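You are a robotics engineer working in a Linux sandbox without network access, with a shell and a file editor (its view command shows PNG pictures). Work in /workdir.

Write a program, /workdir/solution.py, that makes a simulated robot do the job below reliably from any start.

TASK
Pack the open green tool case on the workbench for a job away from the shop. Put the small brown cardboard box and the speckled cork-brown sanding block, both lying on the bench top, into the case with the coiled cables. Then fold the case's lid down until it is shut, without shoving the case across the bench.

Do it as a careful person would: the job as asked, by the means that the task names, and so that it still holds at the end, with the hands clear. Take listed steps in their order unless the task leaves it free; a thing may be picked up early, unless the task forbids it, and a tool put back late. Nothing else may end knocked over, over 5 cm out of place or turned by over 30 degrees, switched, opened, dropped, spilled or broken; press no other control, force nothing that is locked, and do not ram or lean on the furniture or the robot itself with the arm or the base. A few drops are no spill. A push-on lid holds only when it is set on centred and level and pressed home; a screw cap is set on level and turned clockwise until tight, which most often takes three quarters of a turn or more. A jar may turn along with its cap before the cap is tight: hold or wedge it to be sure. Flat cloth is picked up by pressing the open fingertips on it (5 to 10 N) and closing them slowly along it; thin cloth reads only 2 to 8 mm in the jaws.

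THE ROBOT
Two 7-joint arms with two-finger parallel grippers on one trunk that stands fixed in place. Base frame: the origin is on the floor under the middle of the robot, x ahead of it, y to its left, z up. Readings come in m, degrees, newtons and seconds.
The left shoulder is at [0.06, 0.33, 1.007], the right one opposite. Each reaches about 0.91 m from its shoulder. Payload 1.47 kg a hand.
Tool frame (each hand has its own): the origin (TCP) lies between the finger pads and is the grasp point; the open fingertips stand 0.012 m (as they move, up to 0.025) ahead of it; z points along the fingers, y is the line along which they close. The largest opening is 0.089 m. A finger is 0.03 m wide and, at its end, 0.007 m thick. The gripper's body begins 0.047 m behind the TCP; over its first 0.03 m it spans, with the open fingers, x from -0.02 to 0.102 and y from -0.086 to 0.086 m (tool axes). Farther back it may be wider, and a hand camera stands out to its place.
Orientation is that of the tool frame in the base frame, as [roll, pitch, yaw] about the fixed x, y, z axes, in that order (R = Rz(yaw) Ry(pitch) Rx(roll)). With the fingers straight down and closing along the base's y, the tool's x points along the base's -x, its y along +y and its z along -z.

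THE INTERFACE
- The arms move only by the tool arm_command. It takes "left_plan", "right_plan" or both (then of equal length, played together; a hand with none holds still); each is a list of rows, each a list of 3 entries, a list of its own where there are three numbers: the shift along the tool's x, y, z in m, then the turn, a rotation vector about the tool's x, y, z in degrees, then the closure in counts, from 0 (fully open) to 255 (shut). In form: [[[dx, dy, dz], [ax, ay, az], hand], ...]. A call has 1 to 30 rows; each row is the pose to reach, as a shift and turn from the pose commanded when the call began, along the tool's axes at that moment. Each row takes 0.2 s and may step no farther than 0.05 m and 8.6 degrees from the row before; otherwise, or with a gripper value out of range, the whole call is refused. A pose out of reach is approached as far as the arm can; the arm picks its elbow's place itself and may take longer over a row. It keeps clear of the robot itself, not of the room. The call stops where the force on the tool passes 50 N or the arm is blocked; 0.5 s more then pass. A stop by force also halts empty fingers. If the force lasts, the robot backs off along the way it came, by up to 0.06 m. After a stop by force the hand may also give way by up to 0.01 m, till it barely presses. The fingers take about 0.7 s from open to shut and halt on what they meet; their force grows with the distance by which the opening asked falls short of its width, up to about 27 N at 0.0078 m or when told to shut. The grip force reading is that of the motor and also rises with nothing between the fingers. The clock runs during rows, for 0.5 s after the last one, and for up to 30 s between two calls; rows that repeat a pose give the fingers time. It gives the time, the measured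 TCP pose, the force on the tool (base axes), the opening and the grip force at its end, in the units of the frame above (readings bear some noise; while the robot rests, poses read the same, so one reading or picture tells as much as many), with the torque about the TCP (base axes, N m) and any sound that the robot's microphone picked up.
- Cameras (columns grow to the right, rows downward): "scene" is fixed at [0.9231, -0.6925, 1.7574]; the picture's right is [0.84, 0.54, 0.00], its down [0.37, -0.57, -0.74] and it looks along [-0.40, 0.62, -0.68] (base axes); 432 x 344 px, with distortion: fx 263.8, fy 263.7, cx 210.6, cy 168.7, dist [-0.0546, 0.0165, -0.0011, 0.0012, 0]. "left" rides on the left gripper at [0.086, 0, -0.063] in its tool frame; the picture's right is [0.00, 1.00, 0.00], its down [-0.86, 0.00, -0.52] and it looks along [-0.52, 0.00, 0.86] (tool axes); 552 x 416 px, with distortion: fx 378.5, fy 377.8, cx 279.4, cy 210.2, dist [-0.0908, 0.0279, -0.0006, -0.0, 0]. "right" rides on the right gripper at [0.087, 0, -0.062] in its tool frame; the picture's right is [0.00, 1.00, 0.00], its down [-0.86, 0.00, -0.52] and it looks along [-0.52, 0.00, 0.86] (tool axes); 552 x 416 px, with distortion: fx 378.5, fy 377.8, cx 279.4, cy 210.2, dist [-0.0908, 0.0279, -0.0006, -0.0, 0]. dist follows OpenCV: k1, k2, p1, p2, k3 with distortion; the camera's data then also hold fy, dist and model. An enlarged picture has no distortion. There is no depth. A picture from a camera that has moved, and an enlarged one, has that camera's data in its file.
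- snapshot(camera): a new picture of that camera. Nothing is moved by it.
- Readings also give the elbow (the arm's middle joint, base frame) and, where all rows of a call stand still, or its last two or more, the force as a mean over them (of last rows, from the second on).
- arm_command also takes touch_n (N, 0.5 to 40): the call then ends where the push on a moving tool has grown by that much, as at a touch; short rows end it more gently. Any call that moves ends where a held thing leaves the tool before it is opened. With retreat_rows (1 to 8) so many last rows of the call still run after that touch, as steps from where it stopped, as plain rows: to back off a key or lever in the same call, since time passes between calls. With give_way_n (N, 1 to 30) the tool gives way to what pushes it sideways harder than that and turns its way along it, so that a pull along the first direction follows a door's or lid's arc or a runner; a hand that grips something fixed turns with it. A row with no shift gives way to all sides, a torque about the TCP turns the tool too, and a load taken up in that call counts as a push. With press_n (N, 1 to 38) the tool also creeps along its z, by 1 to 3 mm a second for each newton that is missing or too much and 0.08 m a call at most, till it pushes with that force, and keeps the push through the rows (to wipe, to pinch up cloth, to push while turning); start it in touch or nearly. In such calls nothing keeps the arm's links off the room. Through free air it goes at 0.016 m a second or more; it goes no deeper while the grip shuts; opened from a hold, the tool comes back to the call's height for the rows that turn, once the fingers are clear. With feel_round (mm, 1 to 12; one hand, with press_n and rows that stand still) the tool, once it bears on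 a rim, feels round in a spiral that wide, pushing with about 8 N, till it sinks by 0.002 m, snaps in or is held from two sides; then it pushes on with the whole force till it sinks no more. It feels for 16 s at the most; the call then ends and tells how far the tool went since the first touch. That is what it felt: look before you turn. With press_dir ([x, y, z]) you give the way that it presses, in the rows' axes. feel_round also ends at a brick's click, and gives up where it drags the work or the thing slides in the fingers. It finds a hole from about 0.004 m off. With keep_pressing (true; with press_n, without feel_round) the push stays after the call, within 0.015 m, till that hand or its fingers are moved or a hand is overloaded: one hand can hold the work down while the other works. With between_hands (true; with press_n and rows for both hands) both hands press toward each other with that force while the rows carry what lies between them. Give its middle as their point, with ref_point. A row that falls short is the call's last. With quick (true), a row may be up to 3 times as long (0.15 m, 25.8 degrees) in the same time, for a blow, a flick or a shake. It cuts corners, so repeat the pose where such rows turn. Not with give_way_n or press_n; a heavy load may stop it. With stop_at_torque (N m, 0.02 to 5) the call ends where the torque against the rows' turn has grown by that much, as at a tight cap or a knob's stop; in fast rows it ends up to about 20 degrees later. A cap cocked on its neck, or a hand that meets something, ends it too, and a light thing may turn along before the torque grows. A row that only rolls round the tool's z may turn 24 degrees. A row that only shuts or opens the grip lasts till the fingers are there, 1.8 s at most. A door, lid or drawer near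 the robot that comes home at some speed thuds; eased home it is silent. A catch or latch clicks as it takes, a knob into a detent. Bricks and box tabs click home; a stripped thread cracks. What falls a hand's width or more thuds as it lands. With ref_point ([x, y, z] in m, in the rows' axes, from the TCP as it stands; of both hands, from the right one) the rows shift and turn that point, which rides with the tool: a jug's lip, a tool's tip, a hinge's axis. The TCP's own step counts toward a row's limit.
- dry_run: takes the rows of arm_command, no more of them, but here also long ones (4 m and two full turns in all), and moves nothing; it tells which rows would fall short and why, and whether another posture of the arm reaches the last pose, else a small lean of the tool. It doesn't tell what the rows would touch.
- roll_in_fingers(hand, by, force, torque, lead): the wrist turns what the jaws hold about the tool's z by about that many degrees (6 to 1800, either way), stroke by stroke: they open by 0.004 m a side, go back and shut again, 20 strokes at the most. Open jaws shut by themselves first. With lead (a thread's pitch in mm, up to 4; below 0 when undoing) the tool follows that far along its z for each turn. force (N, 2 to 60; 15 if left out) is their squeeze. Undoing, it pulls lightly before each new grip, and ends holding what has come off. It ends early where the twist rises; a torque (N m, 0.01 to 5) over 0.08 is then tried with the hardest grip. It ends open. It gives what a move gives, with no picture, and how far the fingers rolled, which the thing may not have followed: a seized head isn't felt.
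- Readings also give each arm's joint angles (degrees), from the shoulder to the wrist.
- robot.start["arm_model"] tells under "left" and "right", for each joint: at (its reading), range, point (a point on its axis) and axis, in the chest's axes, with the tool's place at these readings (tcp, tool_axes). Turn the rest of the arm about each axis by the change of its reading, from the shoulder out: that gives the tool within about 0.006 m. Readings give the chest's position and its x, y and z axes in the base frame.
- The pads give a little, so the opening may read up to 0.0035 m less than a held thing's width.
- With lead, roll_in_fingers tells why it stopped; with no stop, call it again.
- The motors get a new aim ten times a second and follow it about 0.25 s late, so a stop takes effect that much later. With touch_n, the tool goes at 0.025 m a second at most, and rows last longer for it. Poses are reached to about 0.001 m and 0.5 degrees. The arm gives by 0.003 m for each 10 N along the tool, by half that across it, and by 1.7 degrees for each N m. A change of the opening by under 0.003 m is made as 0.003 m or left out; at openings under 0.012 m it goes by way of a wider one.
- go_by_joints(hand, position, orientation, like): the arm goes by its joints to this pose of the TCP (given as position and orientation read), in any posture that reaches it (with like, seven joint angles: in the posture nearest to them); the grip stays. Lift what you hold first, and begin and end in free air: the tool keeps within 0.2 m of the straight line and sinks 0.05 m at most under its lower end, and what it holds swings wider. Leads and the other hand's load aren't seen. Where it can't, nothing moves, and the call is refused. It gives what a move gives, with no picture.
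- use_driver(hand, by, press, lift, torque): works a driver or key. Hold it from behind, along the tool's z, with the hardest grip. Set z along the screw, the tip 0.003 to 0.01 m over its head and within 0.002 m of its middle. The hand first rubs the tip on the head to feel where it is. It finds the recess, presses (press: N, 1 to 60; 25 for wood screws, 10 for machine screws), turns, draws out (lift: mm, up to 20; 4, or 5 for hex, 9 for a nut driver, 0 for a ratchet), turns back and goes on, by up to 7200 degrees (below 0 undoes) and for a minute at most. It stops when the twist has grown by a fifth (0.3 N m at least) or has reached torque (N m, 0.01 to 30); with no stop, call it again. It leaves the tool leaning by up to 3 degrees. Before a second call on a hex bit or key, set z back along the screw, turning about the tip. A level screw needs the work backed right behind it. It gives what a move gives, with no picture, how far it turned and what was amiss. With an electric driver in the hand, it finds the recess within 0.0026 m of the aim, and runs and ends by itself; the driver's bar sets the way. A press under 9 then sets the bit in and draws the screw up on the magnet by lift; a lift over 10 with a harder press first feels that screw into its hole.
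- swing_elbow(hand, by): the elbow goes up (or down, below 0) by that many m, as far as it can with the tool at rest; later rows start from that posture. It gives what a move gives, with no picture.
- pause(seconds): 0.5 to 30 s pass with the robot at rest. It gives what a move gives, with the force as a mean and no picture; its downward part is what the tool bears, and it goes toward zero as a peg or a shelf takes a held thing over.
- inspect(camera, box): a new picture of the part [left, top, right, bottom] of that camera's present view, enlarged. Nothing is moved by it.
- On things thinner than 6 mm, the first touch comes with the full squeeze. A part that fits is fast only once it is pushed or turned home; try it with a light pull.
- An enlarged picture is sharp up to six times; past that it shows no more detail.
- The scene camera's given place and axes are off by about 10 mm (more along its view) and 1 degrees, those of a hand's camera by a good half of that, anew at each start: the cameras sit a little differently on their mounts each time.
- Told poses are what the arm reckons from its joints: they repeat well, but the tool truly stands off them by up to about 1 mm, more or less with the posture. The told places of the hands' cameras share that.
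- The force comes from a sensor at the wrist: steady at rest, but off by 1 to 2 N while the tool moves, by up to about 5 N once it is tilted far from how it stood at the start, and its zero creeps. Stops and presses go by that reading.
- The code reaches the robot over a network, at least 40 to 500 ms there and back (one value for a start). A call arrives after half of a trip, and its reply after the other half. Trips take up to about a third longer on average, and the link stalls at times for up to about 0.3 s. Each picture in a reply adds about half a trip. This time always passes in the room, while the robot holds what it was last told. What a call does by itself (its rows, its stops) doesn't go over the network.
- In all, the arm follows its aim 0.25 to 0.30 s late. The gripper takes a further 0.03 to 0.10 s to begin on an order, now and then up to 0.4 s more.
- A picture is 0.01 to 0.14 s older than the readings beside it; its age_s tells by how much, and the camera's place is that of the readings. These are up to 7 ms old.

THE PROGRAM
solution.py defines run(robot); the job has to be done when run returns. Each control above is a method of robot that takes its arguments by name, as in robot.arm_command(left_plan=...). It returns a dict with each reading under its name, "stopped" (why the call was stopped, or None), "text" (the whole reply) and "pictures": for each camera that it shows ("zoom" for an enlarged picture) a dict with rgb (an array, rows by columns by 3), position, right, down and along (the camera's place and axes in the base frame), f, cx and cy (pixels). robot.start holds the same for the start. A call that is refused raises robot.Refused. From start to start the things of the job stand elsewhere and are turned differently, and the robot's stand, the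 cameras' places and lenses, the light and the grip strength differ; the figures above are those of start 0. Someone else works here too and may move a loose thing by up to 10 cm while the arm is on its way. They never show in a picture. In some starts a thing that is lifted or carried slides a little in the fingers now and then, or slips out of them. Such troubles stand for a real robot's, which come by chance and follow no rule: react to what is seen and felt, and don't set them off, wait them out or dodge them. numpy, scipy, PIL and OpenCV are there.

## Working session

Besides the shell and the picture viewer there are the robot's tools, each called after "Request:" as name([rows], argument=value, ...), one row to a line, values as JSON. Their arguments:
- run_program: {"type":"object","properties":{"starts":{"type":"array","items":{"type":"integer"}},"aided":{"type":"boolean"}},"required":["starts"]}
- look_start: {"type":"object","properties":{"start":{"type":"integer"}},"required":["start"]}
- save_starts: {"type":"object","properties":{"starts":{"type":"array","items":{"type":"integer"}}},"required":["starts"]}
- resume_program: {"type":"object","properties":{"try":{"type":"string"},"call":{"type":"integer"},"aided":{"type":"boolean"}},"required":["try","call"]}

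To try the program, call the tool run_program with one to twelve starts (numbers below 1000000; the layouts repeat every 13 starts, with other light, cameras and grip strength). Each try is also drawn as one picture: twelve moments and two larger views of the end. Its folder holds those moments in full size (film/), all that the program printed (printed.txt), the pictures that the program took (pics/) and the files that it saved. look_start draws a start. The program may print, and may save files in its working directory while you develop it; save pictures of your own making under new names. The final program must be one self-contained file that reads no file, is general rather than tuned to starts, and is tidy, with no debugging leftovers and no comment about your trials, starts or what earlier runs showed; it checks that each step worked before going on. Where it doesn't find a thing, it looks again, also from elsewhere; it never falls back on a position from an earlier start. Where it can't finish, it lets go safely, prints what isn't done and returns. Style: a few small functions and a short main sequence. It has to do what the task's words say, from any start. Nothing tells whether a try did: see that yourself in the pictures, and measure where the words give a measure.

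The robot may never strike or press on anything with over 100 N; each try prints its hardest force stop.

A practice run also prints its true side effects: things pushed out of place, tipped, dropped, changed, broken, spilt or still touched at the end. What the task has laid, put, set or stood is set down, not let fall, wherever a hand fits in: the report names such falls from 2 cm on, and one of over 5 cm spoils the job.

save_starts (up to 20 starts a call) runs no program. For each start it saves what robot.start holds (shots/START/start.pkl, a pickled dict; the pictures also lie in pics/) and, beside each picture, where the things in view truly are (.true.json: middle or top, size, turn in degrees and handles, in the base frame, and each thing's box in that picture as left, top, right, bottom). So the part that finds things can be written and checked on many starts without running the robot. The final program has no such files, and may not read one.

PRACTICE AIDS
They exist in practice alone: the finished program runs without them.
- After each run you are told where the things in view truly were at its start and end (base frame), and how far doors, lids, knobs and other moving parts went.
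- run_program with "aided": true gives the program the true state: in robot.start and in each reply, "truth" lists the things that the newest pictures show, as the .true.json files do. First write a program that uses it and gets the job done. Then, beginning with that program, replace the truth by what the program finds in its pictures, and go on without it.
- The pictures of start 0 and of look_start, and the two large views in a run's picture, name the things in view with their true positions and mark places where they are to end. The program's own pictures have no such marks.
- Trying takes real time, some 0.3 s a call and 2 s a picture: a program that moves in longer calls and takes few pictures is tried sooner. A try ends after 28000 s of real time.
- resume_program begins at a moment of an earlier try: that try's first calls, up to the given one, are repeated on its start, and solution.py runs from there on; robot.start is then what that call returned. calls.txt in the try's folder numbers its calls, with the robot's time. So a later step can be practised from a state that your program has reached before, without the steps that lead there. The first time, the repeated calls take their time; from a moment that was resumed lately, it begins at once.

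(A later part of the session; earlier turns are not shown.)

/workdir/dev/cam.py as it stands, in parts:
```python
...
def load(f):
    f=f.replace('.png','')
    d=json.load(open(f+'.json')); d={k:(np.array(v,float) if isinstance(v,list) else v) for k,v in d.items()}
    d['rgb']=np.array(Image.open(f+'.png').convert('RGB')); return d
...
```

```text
99.4 left [0.462 0.375 1.23 ] err 0.0006 str 0.450 None [-1, 13, -45, 107, 91, 141, -114] [0.4, 0.3, -0.4] 0.0601 0.0 
101.0 left [0.462 0.375 1.23 ] err 0.0004 str 0.451 None [-1, 13, -45, 107, 91, 140, -114] [0.1, 0.8, -0.2] 0.03 27.4 
107.8 left [ 0.462 -0.069  1.049] err 0.0021 str 0.519 None [33, 8, 7, 96, 11, 65, -52] [0.9, -0.5, -0.3] 0.03 27.0 
109.5 left [ 0.462 -0.09   0.982] err 0.0009 str 0.539 None [38, 19, 8, 90, 0, 67, -44] [-2.1, 1.0, -1.4] 0.03 27.1 
112.5 left [ 0.462 -0.095  0.953] err 0.0053 str 0.547 stopped in row 11 (left hand): the force on the tool changed by as much as was asked; the  [40, 22, 7, 88, -2, 68, -41] [-0.4, 0.1, -1.4] 0.03 26.9 
114.2 left [ 0.462 -0.095  0.959] err 0.0000 str 0.545 None [40, 22, 7, 88, -2, 68, -41] [0.2, 0.1, 0.0] 0.0448 0.1 
118.5 left [0.35 0.3  1.2 ] err 0.0011 str 0.489 None [23, -30, -10, 105, -5, 104, -77] [-0.2, -0.1, -0.1] 0.0448 0.1 
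122.0 right [ 0.53  -0.025  1.19 ] err 0.0009 str 0.528 None [-38, -8, 72, 93, -11, 63, 39] [0.2, -0.4, -0.5] 0.0888 0.1 
125.2 right [0.54  0.005 1.17 ] err 0.0006 str 0.513 None [-17, -1, 46, 98, 23, 54, -40] [0.0, -0.3, -0.8] 0.0888 0.1

start 11: the program ran to its end; ended at 133 s after 70 calls; force stops 0; side effects: none; picture: runs/008_start11/film.png
truly, at the start (base frame, m): cardboard box middle [0.594, -0.144, 0.882], turned 117.0 degrees; small tool case top [0.64, 0.135, 0.868], turned 0.0 degrees; sanding block middle [0.656, -0.399, 0.875], turned 18.0 degrees; small tool case lid middle [0.64, 0.366, 1.071], turned to 105.0 degrees (shut 0.0, open 105.0)
truly, at the end (base frame, m): small tool case lid middle [0.641, 0.124, 0.942], turned to -0.0 degrees (shut 0.0, open 105.0); small tool case left latch middle [0.55, -0.046, 0.905], slid to 0.023 (shut 0.0, open 0.023); small tool case middle [0.641, 0.117, 0.887], turned 0.0 degrees; small tool case right latch middle [0.733, -0.046, 0.905], slid to 0.023 (shut 0.0, open 0.023); rechargeable battery middle [0.789, -0.127, 0.884], turned -90.0 degrees; sleeved wire on its holder middle [0.802, 0.22, 0.87], turned -90.0 degrees; rechargeable battery middle [0.79, -0.155, 0.884], turned -90.0 degrees; rechargeable battery middle [0.788, -0.183, 0.884], turned -90.0 degrees; five volt counter module middle [0.91, 0.07, 0.873], turned -90.0 degrees; oscilloscope probe middle [0.879, -0.041, 0.866], turned -90.0 degrees; rechargeable battery middle [0.789, -0.213, 0.884], turned -90.0 degrees; twelve volt lamp module middle [0.91, 0.14, 0.877], turned -90.0 degrees
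truly, parts that move: small tool case lid turns from 0 (shut) to 105 (open) degrees: 105 at the start, -0 to 105 on the way, -0 at the end; small tool case left latch slides from 0 (shut) to 23 (open) mm: 23 at the start, 23 to 23 on the way, 23 at the end; small tool case right latch slides from 0 (shut) to 23 (open) mm: 23 at the start, 23 to 23 on the way, 23 at the end; battery tester test key slides from 0 (shut) to 3 (open) mm: -0 at the start, -0 to -0 on the way, -0 at the end; battery charger drain key slides from 0 (shut) to 3 (open) mm: -0 at the start, -0 to -0 on the way, -0 at the end; cordless driver trigger slides from 0 (shut) to 8 (open) mm: -0 at the start, -0 to -0 on the way, -0 at the end; wood screw slides from 0 (shut) to 15 (open) mm: 0 at the start, 0 to 0 on the way, 0 at the end; hot air gun trigger slides from 0 (shut) to 9 (open) mm: -0 at the start, -0 to -0 on the way, -0 at the end
hand): the force on the tool changed by as much as was asked; the  [1, 57, 65, 72, -69, 72, 67] [0.1, 0.2, 0.6] 0.062 27.4 
{'name': 'sanding block', 'centre': [0.641, 0.074, 0.898], 'size': [0.11, 0.062, 0.03], 'yaw': 0.0, 'tilt': 0, 'foot_top_z': [0.883, 0.913]}
82.0 right [0.64  0.074 0.914] err 0.0000 str 0.580 None [1, 57, 65, 72, -69, 72, 67] [0.5, -0.1, 0.5] 0.08 0.0 
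83.8 right [0.613 0.074 0.99 ] err 0.0006 str 0.579 None [0, 49, 69, 72, -63, 77, 65] [0.4, 0.1, 0.4] 0.08 0.1 
85.3 right [0.613 0.074 0.99 ] err 0.0001 str 0.579 None [0, 49, 69, 72, -63, 77, 65] [0.4, -0.1, 0.3] 0.0888 0.0 
{'name': 'sanding block', 'centre': [0.641, 0.074, 0.898], 'size': [0.11, 0.062, 0.03], 'yaw': 0.0, 'tilt': 0, 'foot_top_z': [0.883, 0.913]}
88.0 right [0.58  0.025 1.19 ] err 0.0004 str 0.582 None [-10, 32, 81, 71, -60, 85, 60] [0.4, -0.3, 0.4] 0.0888 0.1 
91.3 right [0.59  0.055 1.17 ] err 0.0005 str 0.567 None [-24, 52, 100, 78, -56, 70, 2] [0.7, -0.7, 0.1] 0.0888 0.0 
95.8 right [ 0.45 -0.42  1.2 ] err 0.0017 str 0.449 None [-102, 63, 141, 110, -53, 98, 30] [0.4, -0.2, 0.4] 0.0888 0.0 
101.9 left [0.512 0.489 1.213] err 0.0007 str 0.557 None [90, -86, -75, 84, 17, 89, -74] [1.5, -0.7, 2.3] 0.06 0.3 
103.8 left [0.512 0.45  1.223] err 0.0002 str 0.533 None [89, -86, -74, 92, 18, 83, -75] [1.6, -0.8, 2.4] 0.06 0.1 
105.9 left [0.512 0.425 1.23 ] err 0.0002 str 0.519 None [89, -85, -73, 96, 18, 79, -76] [1.6, -0.7, 2.3] 0.06 0.0 
107.4 left [0.512 0.425 1.23 ] err 0.0004 str 0.519 None [89, -85, -73, 95, 18, 80, -75] [0.7, -1.1, 2.4] 0.03 26.9 
114.2 left [ 0.513 -0.019  1.049] err 0.0030 str 0.530 None [155, -26, -108, 92, -14, 68, -42] [-1.0, -0.7, -1.0] 0.03 27.8 
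116.3 left [ 0.512 -0.04   0.982] err 0.0007 str 0.543 None [170, -34, -116, 88, -29, 73, -33] [-0.7, 0.3, -1.0] 0.03 26.9 
119.3 left [ 0.513 -0.045  0.953] err 0.0044 str 0.549 stopped in row 11 (left hand): the force on the tool changed by as much as was asked; the  [173, -38, -116, 86, -34, 76, -29] [-0.2, 1.3, 1.7] 0.03 27.4 
120.7 left [ 0.513 -0.044  0.958] err 0.0001 str 0.546 None [173, -38, -116, 86, -34, 75, -29] [0.0, 0.0, 0.3] 0.0448 0.1 
124.8 left [0.35 0.3  1.2 ] err 0.0018 str 0.489 None [85, -47, -36, 101, -29, 116, -45] [-0.1, 0.0, -0.1] 0.0448 0.2 
129.4 right [0.58  0.025 1.19 ] err 0.0003 str 0.582 None [-6, 25, 68, 72, -50, 79, 57] [0.5, -0.3, 0.9] 0.0888 0.1 
132.8 right [0.59  0.055 1.17 ] err 0.0008 str 0.567 None [-25, 43, 90, 78, -41, 63, -2] [0.4, -0.5, 0.3] 0.0888 0.1

start 12: the program ran to its end; ended at 102 s after 65 calls; force stops 0; side effects: none; picture: runs/008_start12/film.png
truly, at the start (base frame, m): cardboard box middle [0.681, -0.231, 0.882], turned -173.0 degrees; small tool case top [0.64, 0.085, 0.868], turned 0.0 degrees; sanding block middle [0.577, -0.388, 0.875], turned -59.0 degrees; small tool case lid middle [0.64, 0.316, 1.071], turned to 105.0 degrees (shut 0.0, open 105.0)
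truly, at the end (base frame, m): sanding block middle [0.578, -0.388, 0.875], turned -59.0 degrees; small tool case lid middle [0.641, 0.074, 0.942], turned to -0.0 degrees (shut 0.0, open 105.0); small tool case left latch middle [0.55, -0.096, 0.905], slid to 0.023 (shut 0.0, open 0.023); small tool case middle [0.641, 0.067, 0.887], turned 0.0 degrees; small tool case right latch middle [0.733, -0.096, 0.905], slid to 0.023 (shut 0.0, open 0.023); rechargeable battery middle [0.789, -0.177, 0.884], turned -90.0 degrees; sleeved wire on its holder middle [0.802, 0.17, 0.87], turned -90.0 degrees; rechargeable battery middle [0.79, -0.205, 0.884], turned -90.0 degrees; rechargeable battery middle [0.788, -0.233, 0.884], turned -90.0 degrees; five volt counter module middle [0.91, 0.02, 0.873], turned -90.0 degrees; oscilloscope probe middle [0.878, -0.091, 0.866], turned -90.0 degrees; rechargeable battery middle [0.789, -0.263, 0.884], turned -90.0 degrees; twelve volt lamp module middle [0.91, 0.09, 0.877], turned -90.0 degrees
truly, parts that move: small tool case lid turns from 0 (shut) to 105 (open) degrees: 105 at the start, -0 to 105 on the way, -0 at the end; small tool case left latch slides from 0 (shut) to 23 (open) mm: 23 at the start, 23 to 23 on the way, 23 at the end; small tool case right latch slides from 0 (shut) to 23 (open) mm: 23 at the start, 23 to 23 on the way, 23 at the end; battery tester test key slides from 0 (shut) to 3 (open) mm: -0 at the start, -0 to -0 on the way, -0 at the end; battery charger drain key slides from 0 (shut) to 3 (open) mm: -0 at the start, -0 to -0 on the way, -0 at the end; hot air gun trigger slides from 0 (shut) to 9 (open) mm: -0 at the start, -0 to -0 on the way, -0 at the end; bench drawer marked drivers slides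 from 0 (shut) to 464 (open) mm: 0 at the start, 0 to 0 on the way, 0 at the end
.2, 2.2, 14.9, 117.6, -22.5, 51.6, 71.6]
right_elbow: [0.124, -0.3331, 1.2979]
right joints allow a turn about the tool's z of: [100.0, -240.0]
chest position: [-0.0, -0.0001, 1.0071]
chest axes: [[1.0, 0.0, -0.0001], [0.0, 1.0, 0.0001], [0.0001, -0.0001, 1.0]]
stopped in row 5 (right hand): the held thing left the tool; the commanded pose is now the measured one
58.8 right [ 0.577 -0.388  0.971] err 0.0004 str 0.438 None [-15, 2, 14, 117, -22, 51, 71] [0.5, 0.2, 0.4] 0.0887 0.0 
60.1 right [ 0.577 -0.388  1.052] err 0.0006 str 0.477 None [-14, 0, 14, 108, -18, 63, 66] [0.5, -0.1, 0.4] 0.0887 0.0 
{'name': 'sanding block', 'centre': [0.578, -0.388, 0.875], 'size': [0.11, 0.062, 0.03], 'yaw': -59.0, 'tilt': 0, 'foot_top_z': [0.86, 0.89]}
63.4 right [ 0.58  -0.025  1.19 ] err 0.0005 str 0.557 None [6, 7, 32, 83, -25, 66, 44] [0.6, -1.9, 1.1] 0.0887 0.0 
66.1 right [0.59  0.005 1.17 ] err 0.0008 str 0.548 None [-4, 9, 34, 87, 15, 55, -36] [0.0, -2.1, 0.9] 0.0887 0.1 
69.6 right [ 0.45 -0.42  1.2 ] err 0.0010 str 0.449 None [-31, -31, 9, 115, 14, 72, -24] [0.8, -1.6, 0.9] 0.0887 0.0 
74.4 left [0.512 0.439 1.213] err 0.0008 str 0.523 None [-10, 33, -45, 89, 106, 151, -108] [-0.1, -1.1, 0.2] 0.0598 0.0 
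75.7 left [0.512 0.4   1.223] err 0.0006 str 0.502 None [-4, 26, -45, 95, 103, 146, -109] [0.1, -1.1, 0.4] 0.0598 0.0 
77.5 left [0.512 0.375 1.23 ] err 0.0002 str 0.489 None [0, 22, -45, 98, 101, 142, -110] [-0.3, -0.7, 0.0] 0.0598 0.0 
78.9 left [0.512 0.375 1.23 ] err 0.0002 str 0.489 None [0, 22, -45, 98, 101, 142, -110] [-1.1, -1.2, 0.0] 0.0299 26.5 
85.5 left [ 0.513 -0.069  1.049] err 0.0014 str 0.554 None [51, 17, -17, 84, 19, 70, -60] [-2.2, 0.8, -0.9] 0.0299 27.2 
87.1 left [ 0.512 -0.09   0.982] err 0.0003 str 0.572 None [54, 27, -17, 79, 11, 71, -53] [-1.0, 1.6, -2.2] 0.0299 27.7 
89.7 left [ 0.513 -0.095  0.953] err 0.0064 str 0.580 stopped in row 10 (left hand): the force on the tool changed by as much as was asked; the  [55, 31, -17, 77, 9, 72, -52] [-0.1, -0.1, 0.4] 0.0299 27.9 
90.9 left [ 0.513 -0.094  0.96 ] err 0.0004 str 0.577 None [55, 31, -17, 76, 8, 73, -52] [0.0, -0.2, -0.2] 0.0449 0.0 
94.9 left [0.35 0.3  1.2 ] err 0.0011 str 0.489 None [47, -34, -23, 104, -13, 106, -66] [0.0, -0.2, -0.1] 0.0449 0.1 
98.8 right [ 0.58  -0.025  1.19 ] err 0.0012 str 0.557 None [-22, 15, 70, 82, -38, 71, 51] [0.8, -2.0, 1.1] 0.0887 0.1 
102.3 right [0.59  0.005 1.17 ] err 0.0006 str 0.548 None [-38, 35, 90, 86, -28, 59, -11] [0.1, -2.2, 0.8] 0.0887 0.1
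```

```bash
cd /workdir; grep -h -A0 -n "MOVED\|left the tool; \|thud" runs/008_*/printed.txt /dev/null | cut -c1-200; grep -l MOVED runs/008_*/printed.txt; python3 - <<'EOF'
import pickle,glob,numpy as np
for i in range(1,13):
    L=pickle.load(open(f'runs/008_start{i}/log.pkl','rb')); last={}
    for k,e in enumerate(L):
        for t in e['truth']:
            if t['name'] in('cardboard box','sanding block'):
                c=np.array(t['centre'])
                if t['name'] in last and np.linalg.norm(c-last[t['name']][0])>0.004 and e['tag'] not in('held','down','placed'): print(i,k,e['tag'],t['name'],last[t['name']],c,t['yaw'],t['tilt'])
                if e['tag'] in('held','down','placed') and t['tilt']>1: print(i,k,e['tag'],t['name'],'tilt',t['tilt'],t['foot_top_z'])
                last[t['name']]=(c,t['yaw'])
EOF
sed -n 9,14p runs/008_start1/printed.txt | cut -c1-220
```

```text
13:34.6 right [ 0.509 -0.327  1.001] err 0.0100 str 0.434 stopped in row 5 (right hand): the held thing left the tool; the commanded pose is now the [-9, -5, 18, 120, -19, 66, 100] [0.0, -0.1, -0.2] 0
--
36:stopped in row 5 (right hand): the held thing left the tool; the commanded pose is now the measured one
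--
29:57.2 right [ 0.577 -0.388  0.991] err 0.0197 str 0.447 stopped in row 5 (right hand): the held thing left the tool; the commanded pose is now the [-15, 2, 14, 117, -22, 51, 71] [0.5, -0.2, 0.2] 0.0
--
52:stopped in row 5 (right hand): the held thing left the tool; the commanded pose is now the measured one
--
11:MOVED low [ 0.592 -0.301  0.882] {'name': 'cardboard box', 'centre': [0.618, -0.36, 0.883], 'size': [0.07, 0.06, 0.045], 'yaw': 81.0, 'tilt': 0, 'foot_top_z': [0.86, 0.905]}
--
14:MOVED [ 0.618 -0.36   0.883] {'name': 'cardboard box', 'centre': [0.629, -0.384, 0.882], 'size': [0.07, 0.06, 0.045], 'yaw': 80.0, 'tilt': 0, 'foot_top_z': [0.86, 0.905]}
--
11:MOVED low [ 0.601 -0.196  0.882] {'name': 'cardboard box', 'centre': [0.543, -0.19, 0.882], 'size': [0.07, 0.06, 0.045], 'yaw': -171.0, 'tilt': 0, 'foot_top_z': [0.86, 0.905]}
--
11:MOVED low [ 0.685 -0.436  0.882] {'name': 'cardboard box', 'centre': [0.748, -0.433, 0.882], 'size': [0.07, 0.06, 0.045], 'yaw': -30.0, 'tilt': 0, 'foot_top_z': [0.86, 0.905]}
--
27:MOVED low [ 0.747 -0.433  0.875] {'name': 'sanding block', 'centre': [0.711, -0.371, 0.875], 'size': [0.11, 0.062, 0.03], 'yaw': -146.0, 'tilt': 0, 'foot_top_z': [0.86, 0.89]}
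--
30:MOVED [ 0.711 -0.371  0.875] {'name': 'sanding block', 'centre': [0.704, -0.358, 0.875], 'size': [0.11, 0.062, 0.03], 'yaw': -146.0, 'tilt': 0, 'foot_top_z': [0.86, 0.89]}
runs/008_start2/printed.txt
runs/008_start3/printed.txt
runs/008_start7/printed.txt
runs/008_start8/printed.txt
2 9 low cardboard box (array([ 0.592, -0.301,  0.882]), 80.0) [ 0.618 -0.36   0.883] 81.0 0
2 10 hover cardboard box (array([ 0.618, -0.36 ,  0.883]), 81.0) [ 0.629 -0.384  0.882] 80.0 0
3 9 low cardboard box (array([ 0.601, -0.196,  0.882]), -170.0) [ 0.543 -0.19   0.882] -171.0 0
7 9 low cardboard box (array([ 0.685, -0.436,  0.882]), -29.0) [ 0.748 -0.433  0.882] -30.0 0
8 11 held cardboard box tilt 3 [0.955, 1.004]
8 12 down cardboard box tilt 2 [0.883, 0.931]
8 16 low sanding block (array([ 0.747, -0.433,  0.875]), -149.0) [ 0.711 -0.371  0.875] -146.0 0
8 17 hover sanding block (array([ 0.711, -0.371,  0.875]), -146.0) [ 0.704 -0.358  0.875] -146.0 0
27.7 right [ 0.509 -0.327  1.001] err 0.0013 str 0.434 None [-9, -5, 18, 119, -19, 67, 99] [-0.1, 0.0, 0.2] 0.0889 0.0 
29.1 right [ 0.509 -0.327  0.936] err 0.0003 str 0.404 None [-9, -1, 18, 125, -23, 59, 105] [0.0, 0.0, 0.0] 0.0889 0.1 
31.6 right [ 0.509 -0.327  0.901] err 0.0003 str 0.392 None [-9, 1, 18, 127, -25, 54, 107] [-0.2, -0.1, -0.1] 0.0889 0.0 
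33.0 right [ 0.509 -0.327  0.901] err 0.0005 str 0.393 None [-9, 1, 18, 127, -25, 54, 107] [0.4, 0.2, 0.9] 0.0585 27.9 
34.6 right [ 0.509 -0.327  1.001] err 0.0100 str 0.434 stopped in row 5 (right hand): the held thing left the tool; the commanded pose is now the [-9, -5, 18, 120, -19, 66, 100] [0.0, -0.1, -0.2] 0.0452 0.0 
{'name': 'cardboard box', 'centre': [0.51, -0.328, 0.882], 'size': [0.07, 0.06, 0.045], 'yaw': 97.0, 'tilt': 0, 'foot_top_z': [0.86, 0.905]}
```

```bash
cd /workdir; cat > dev/v1.py <<'EOF'
import pickle, itertools, time, numpy as np, cv2
from scipy.spatial.transform import Rotation
from scipy.optimize import least_squares
np.set_printoptions(precision=4,suppress=True,linewidth=160)
class View:
    def __init__(self, picture):
        self.K = np.array([[picture["f"], 0, picture["cx"]], [0, picture.get("fy", picture["f"]), picture["cy"]], [0, 0, 1]])
        self.rgb = cv2.undistort(np.ascontiguousarray(picture["rgb"]), self.K, np.array(picture.get("dist", np.zeros(5)), float))
        self.told = np.array(picture["position"]), np.column_stack([picture[k] for k in ("right", "down", "along")])
        self.mount(np.zeros(6))
    def mount(self, error):
        p, R = self.told
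        self.position, self.axes = p + R @ error[:3], R @ Rotation.from_rotvec(error[3:]).as_matrix()
    def project(self, points):
        q = (points - self.position) @ self.axes @ self.K.T
        return q[..., :2] / np.maximum(q[..., 2:], 1e-3)
    def rays(self, pixels):
        r = np.c_[pixels, np.ones(len(pixels))] @ np.linalg.inv(self.K).T @ self.axes.T
        return r / np.linalg.norm(r, axis=1, keepdims=True)
def calibrate(views, verbose=False):
    sift = cv2.SIFT_create(contrastThreshold=0.015, enable_precise_upscale=True)
    feats = [sift.detectAndCompute(cv2.cvtColor(v.rgb, cv2.COLOR_RGB2GRAY), None) for v in views]
    pairs = []
    for (a, (ka, da)), (b, (kb, db)) in itertools.combinations(zip(views, feats), 2):
        good = [m for m, n in cv2.BFMatcher().knnMatch(da, db, k=2) if m.distance < 0.7 * n.distance]
        if len(good) > 5:
            pairs.append((a, b, np.array([ka[m.queryIdx].pt for m in good]), np.array([kb[m.trainIdx].pt for m in good])))
    def misses(error):
        for v in views: v.mount(error)
        out = []
        for a, b, pa, pb in pairs:
            base, ra, rb = b.position - a.position, a.rays(pa), b.rays(pb)
            na, nb = np.cross(base, ra), np.cross(base, rb)
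            out.append(np.sum(na * rb, 1) / np.sqrt(np.sum(na * na + nb * nb, 1)) * a.K[0, 0])
        return np.concatenate(out + [error / np.repeat([0.02, 0.04], 3)])
    e = np.zeros(6)
    for scale in (5, 1.5, 0.5):
        r = least_squares(misses, e, loss="cauchy", f_scale=scale, x_scale=0.01); e = r.x
    m = misses(e)
    if verbose: print(len(m), (abs(m)<1).sum(), 'med %.2f'%np.median(abs(m)), end=' ')
    return e
def load(i, run='008'):
    return pickle.load(open(f'/workdir/runs/{run}_start{i}/log.pkl','rb'))
if __name__=='__main__':
    out={}
    for i in range(1,13):
        L=load(i); t=time.time()
        V=[View(e['pic']) for e in L[:8]]
        e=calibrate(V,True); print(i,e[:3]*1000,np.degrees(e[3:]).round(2),'%.1fs'%(time.time()-t), 'f',L[0]['pic']['f'])
        e2=calibrate(V[:5],True); print(i,e2[:3]*1000,np.degrees(e2[3:]).round(2))
        out[i]=e
    pickle.dump(out,open('/workdir/dev/cal.pkl','wb'))
EOF
python3 dev/v1.py
```

```text
1249 605 med 1.23 1 [-0.9921 -4.3171  2.8758] [-0.26 -0.36 -0.12] 1.0s f 378.5
337 154 med 1.63 1 [-2.2509 -3.0327  3.7247] [-0.14 -0.24 -0.13]
2419 1952 med 0.17 2 [-4.628   1.8332  0.1081] [ 0.31  0.11 -0.1 ] 0.9s f 378.5
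928 754 med 0.12 2 [-5.7456  1.6448 -0.0962] [ 0.25  0.1  -0.5 ]
1606 982 med 0.34 3 [-7.3278 -1.6097  8.627 ] [-0.28  0.19 -0.1 ] 0.9s f 378.5
618 412 med 0.25 3 [-7.1604 -1.3268 10.5572] [-0.3   0.16  0.03]
1232 627 med 0.91 4 [ 3.4307 -3.4134 11.1403] [ 0.21 -0.16  0.01] 0.9s f 378.5
385 173 med 1.50 4 [ 3.6129 -3.6248  9.3302] [ 0.16 -0.24 -0.23]
2502 1999 med 0.23 5 [-4.4791 -4.8985 14.562 ] [ 0.24 -0.71 -0.14] 1.0s f 378.5
969 792 med 0.12 5 [-3.8085 -4.6025 13.001 ] [ 0.29 -0.76 -0.03]
1204 695 med 0.42 6 [-0.7196  0.3398  5.2776] [-0.37 -0.1   0.76] 0.8s f 378.5
441 273 med 0.33 6 [-0.8585  1.15    6.6867] [-0.32 -0.09  0.85]
1171 610 med 0.83 7 [-0.4669 -3.7349 -0.238 ] [0.88 0.21 0.13] 1.0s f 378.5
348 157 med 2.22 7 [ 0.3932 -3.9824 -4.2132] [ 0.95  0.08 -0.18]
1390 758 med 0.66 8 [ 0.6126 -2.4658  7.1066] [-0.13 -0.19 -0.02] 1.0s f 378.5
490 248 med 0.92 8 [ 0.7803 -2.2692  8.2791] [-0.13 -0.16  0.17]
1543 904 med 0.40 9 [-6.8787  6.1926 14.8583] [-0.2  -0.62 -0.06] 1.0s f 378.5
594 370 med 0.35 9 [-6.9871  6.7962 15.4381] [-0.16 -0.63 -0.08]
1529 1055 med 0.24 10 [ 0.3456 -4.6735 -5.1667] [ 0.03  0.4  -0.65] 0.9s f 378.5
466 280 med 0.43 10 [ 0.0446 -4.3875 -6.7797] [ 0.06  0.41 -0.77]
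1074 708 med 0.33 11 [1.0784 6.3121 3.7801] [-0.34  0.2  -0.2 ] 0.8s f 378.5
440 297 med 0.32 11 [0.9172 6.326  2.0693] [-0.3   0.17 -0.46]
1288 733 med 0.51 12 [ 3.0502 -1.1456  3.108 ] [ 0.07  0.21 -0.22] 1.0s f 378.5
402 229 med 0.54 12 [ 3.1501 -1.7506  0.7149] [ 0.04  0.15 -0.53]
```

```bash
cd /workdir; cat > dev/t.py <<'EOF'
from v1 import *
from PIL import Image
rows=[]
for i,k in [(1,7),(2,7),(6,7),(7,7),(9,8),(11,8)]:
    L=load(i); v=View(L[k]['pic'])
    f=np.log(cv2.GaussianBlur(v.rgb.astype(np.float32),(0,0),1.0)+8)
    rg=f[...,0]-f[...,1]; gb=f[...,1]-f[...,2]
    def s(a,w): a=a-np.median(a[50:250]); return np.repeat(np.clip(128+a/w*128,0,255).astype(np.uint8)[...,None],3,2)
    rows.append(np.vstack([v.rgb,s(rg,0.15),s(gb,0.2)]))
Image.fromarray(np.hstack(rows)).resize((1800,680),Image.LANCZOS).save('/workdir/pics/a.png')
EOF
cd dev; python3 t.py
```

```text
(no output)
```

View /workdir/pics/a.png

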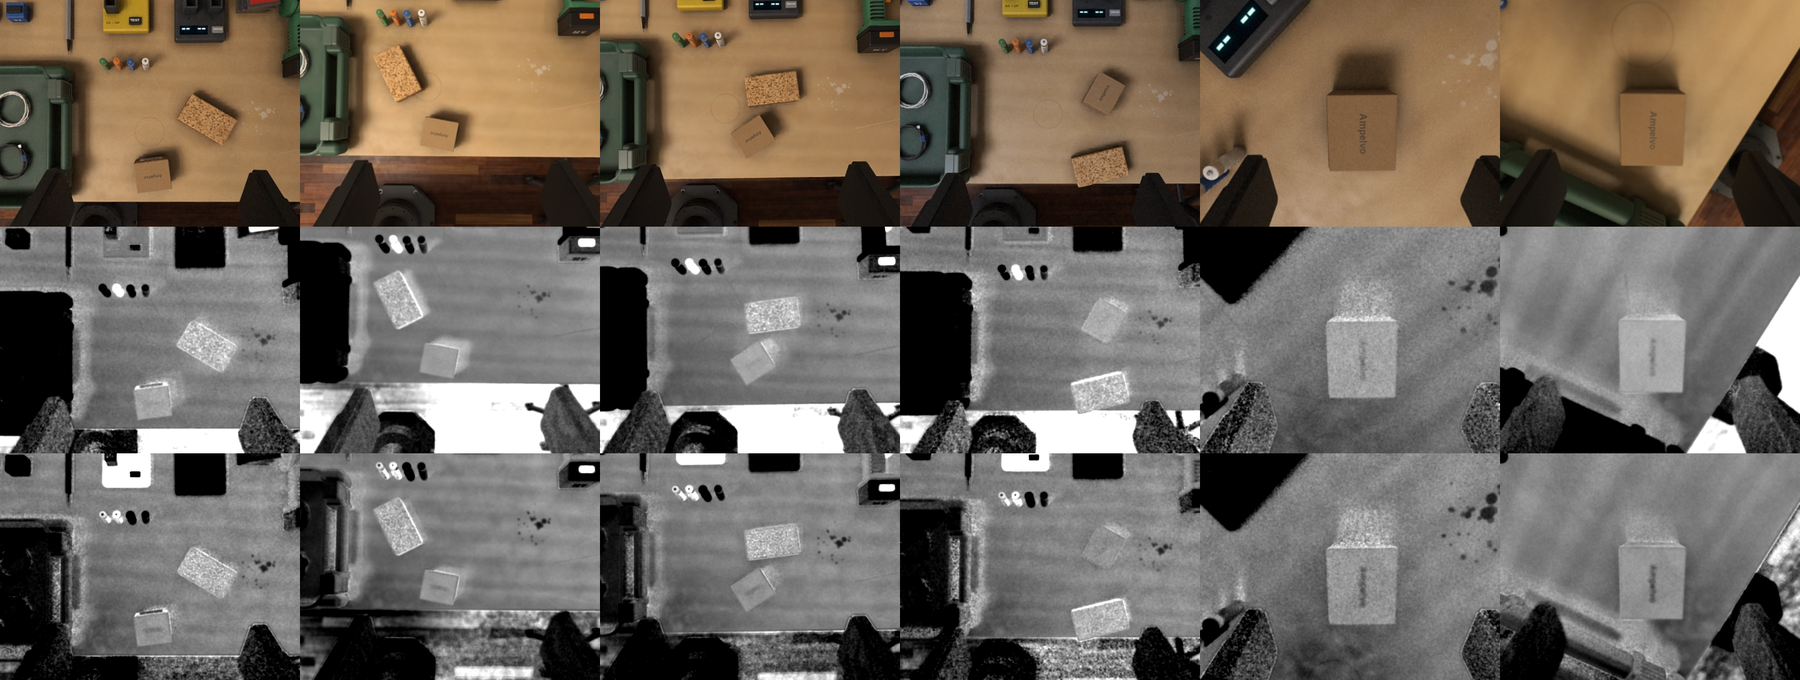

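```bash
cd /workdir/dev; cat > t.py <<'EOF'
from v1 import *
cal=pickle.load(open('cal.pkl','rb'))
def plan(v,c,yaw,z,n,cell):
    a=np.radians(yaw); ex=np.array([np.cos(a),np.sin(a),0])*cell; ey=np.array([-np.sin(a),np.cos(a),0])*cell
    o=np.r_[c[:2],z]-(ex+ey)*(n//2)
    H=v.K@v.axes.T@np.c_[ex,ey,o-v.position]
    return cv2.warpPerspective(v.log,H,(n,n),flags=cv2.WARP_INVERSE_MAP|cv2.INTER_LINEAR,borderValue=(np.nan,)*3)
import collections
S=collections.defaultdict(list)
for i in range(1,13):
    L=load(i)
    for k,e in enumerate(L):
        if e['tag'] not in('survey','hover','low','placed','packed'): continue
        v=View(e['pic']); v.mount(cal[i]); v.log=np.log(cv2.GaussianBlur(v.rgb.astype(np.float32),(0,0),0.7)+8)
        for t in e['truth']:
            if t['name'] not in('cardboard box','sanding block'): continue
            c=np.array(t['centre']); uv=v.project(c)
            if not(120<uv[0]<430 and 50<uv[1]<350): continue
            T=plan(v,c,t['yaw'],t['foot_top_z'][1],101,0.002)
            l,w=[int(s/0.004)-2 for s in t['size'][:2]]
            I=T[50-w:51+w,50-l:51+l]
            g=T[...,1]; hp=np.abs(g-cv2.blur(g,(5,5)))[50-w+2:49+w,50-l+2:49+l]
            rg=T[...,0]-T[...,1]
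            S[t['name'],e['tag']].append([np.nanmean(I[...,0]-I[...,1]),np.nanmean(I[...,1]-I[...,2]),np.nanmean(I[...,1]),np.nanmean(hp),np.nanmean(np.minimum(hp,0.05)),np.nanmean(I[...,0]-I[...,1])-np.nanmedian(rg),np.nanmedian(rg)])
np.set_printoptions(precision=3)
for k in sorted(S):
    a=np.array(S[k]); print(k,len(a),'\n  ',a.min(0),'\n  ',a.max(0))
EOF
python3 t.py
```

```text
('cardboard box', 'hover') 16 
   [0.233 0.259 4.513 0.014 0.012 0.025 0.181] 
   [0.29  0.43  4.932 0.029 0.018 0.056 0.244]
('cardboard box', 'low') 13 
   [0.23  0.254 4.248   nan   nan 0.024 0.193] 
   [0.294 0.436 4.868   nan   nan 0.061 0.268]
('cardboard box', 'packed') 11 
   [ 0.227  0.249  4.536  0.012  0.01   0.36  -0.151] 
   [ 0.291  0.431  4.896  0.019  0.017  0.399 -0.093]
('cardboard box', 'placed') 11 
   [ 0.223  0.257  4.676  0.02   0.015  0.383 -0.175] 
   [ 0.281  0.438  5.019  0.028  0.019  0.4   -0.11 ]
('cardboard box', 'survey') 12 
   [0.238 0.262 4.635 0.011 0.01  0.017 0.196] 
   [0.287 0.416 4.961 0.02  0.016 0.063 0.25 ]
('sanding block', 'hover') 15 
   [0.26  0.32  4.714 0.073 0.039 0.055 0.198] 
   [0.326 0.494 5.022 0.089 0.041 0.08  0.265]
('sanding block', 'low') 12 
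   [0.274 0.329 4.507   nan   nan 0.039 0.205] 
   [0.329 0.498 4.793   nan   nan 0.089 0.262]
('sanding block', 'packed') 22 
   [ 0.253  0.314  4.74   0.048  0.034  0.39  -0.176] 
   [ 0.313  0.493  5.132  0.073  0.039  0.445 -0.087]
('sanding block', 'placed') 11 
   [ 0.27   0.321  4.625  0.08   0.04   0.383 -0.132] 
   [ 0.326  0.501  4.949  0.09   0.041  0.41  -0.063]
('sanding block', 'survey') 24 
   [0.256 0.32  4.195   nan   nan 0.048 0.191] 
   [0.318 0.494 5.144   nan   nan 0.084 0.253]/workdir/dev/t.py:24: RuntimeWarning: Mean of empty slice
  S[t['name'],e['tag']].append([np.nanmean(I[...,0]-I[...,1]),np.nanmean(I[...,1]-I[...,2]),np.nanmean(I[...,1]),np.nanmean(hp),np.nanmean(np.minimum(hp,0.05)),np.nanmean(I[...,0]-I[...,1])-np.nanmedian(rg),np.nanmedian(rg)])
```

```bash
cd /workdir/dev; cat > t.py <<'EOF'
from v1 import *
from PIL import Image
cal=pickle.load(open('cal.pkl','rb'))
def plan(v,c,yaw,z,n,cell):
    a=np.radians(yaw); ex=np.array([np.cos(a),np.sin(a),0])*cell; ey=np.array([-np.sin(a),np.cos(a),0])*cell
    o=np.r_[c[:2],z]-(ex+ey)*(n//2)
    H=v.K@v.axes.T@np.c_[ex,ey,o-v.position]
    return cv2.warpPerspective(v.rgb,H,(n,n),flags=cv2.WARP_INVERSE_MAP|cv2.INTER_LINEAR)
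out=[]
for k in (5,6,-2):
    acc=[]
    for i in range(1,13):
        L=load(i); c=np.array([t for t in L[0]['truth'] if 'top' in t][0]['top'])
        v=View(L[k]['pic']); v.mount(cal[i]); acc.append(plan(v,c,0,0.91,581,0.0008))
    print(v.position-c)
    m=(np.clip(np.mean(acc,0)/255*1.25,0,1)**0.8*255).astype(np.uint8)
    for d in np.arange(-0.2,0.21,0.05):
        j=int(round(290+d/0.0008)); m[j,::6]=(255,255,0); m[::6,j]=(255,255,0)
    out.append(m)
Image.fromarray(np.hstack(out)).save('/workdir/pics/a.png')
EOF
python3 t.py
```

```text
[-0.0204 -0.1126  0.4175]
[-0.0298 -0.0505  0.4014]
[-0.0181 -0.112   0.418 ]
```

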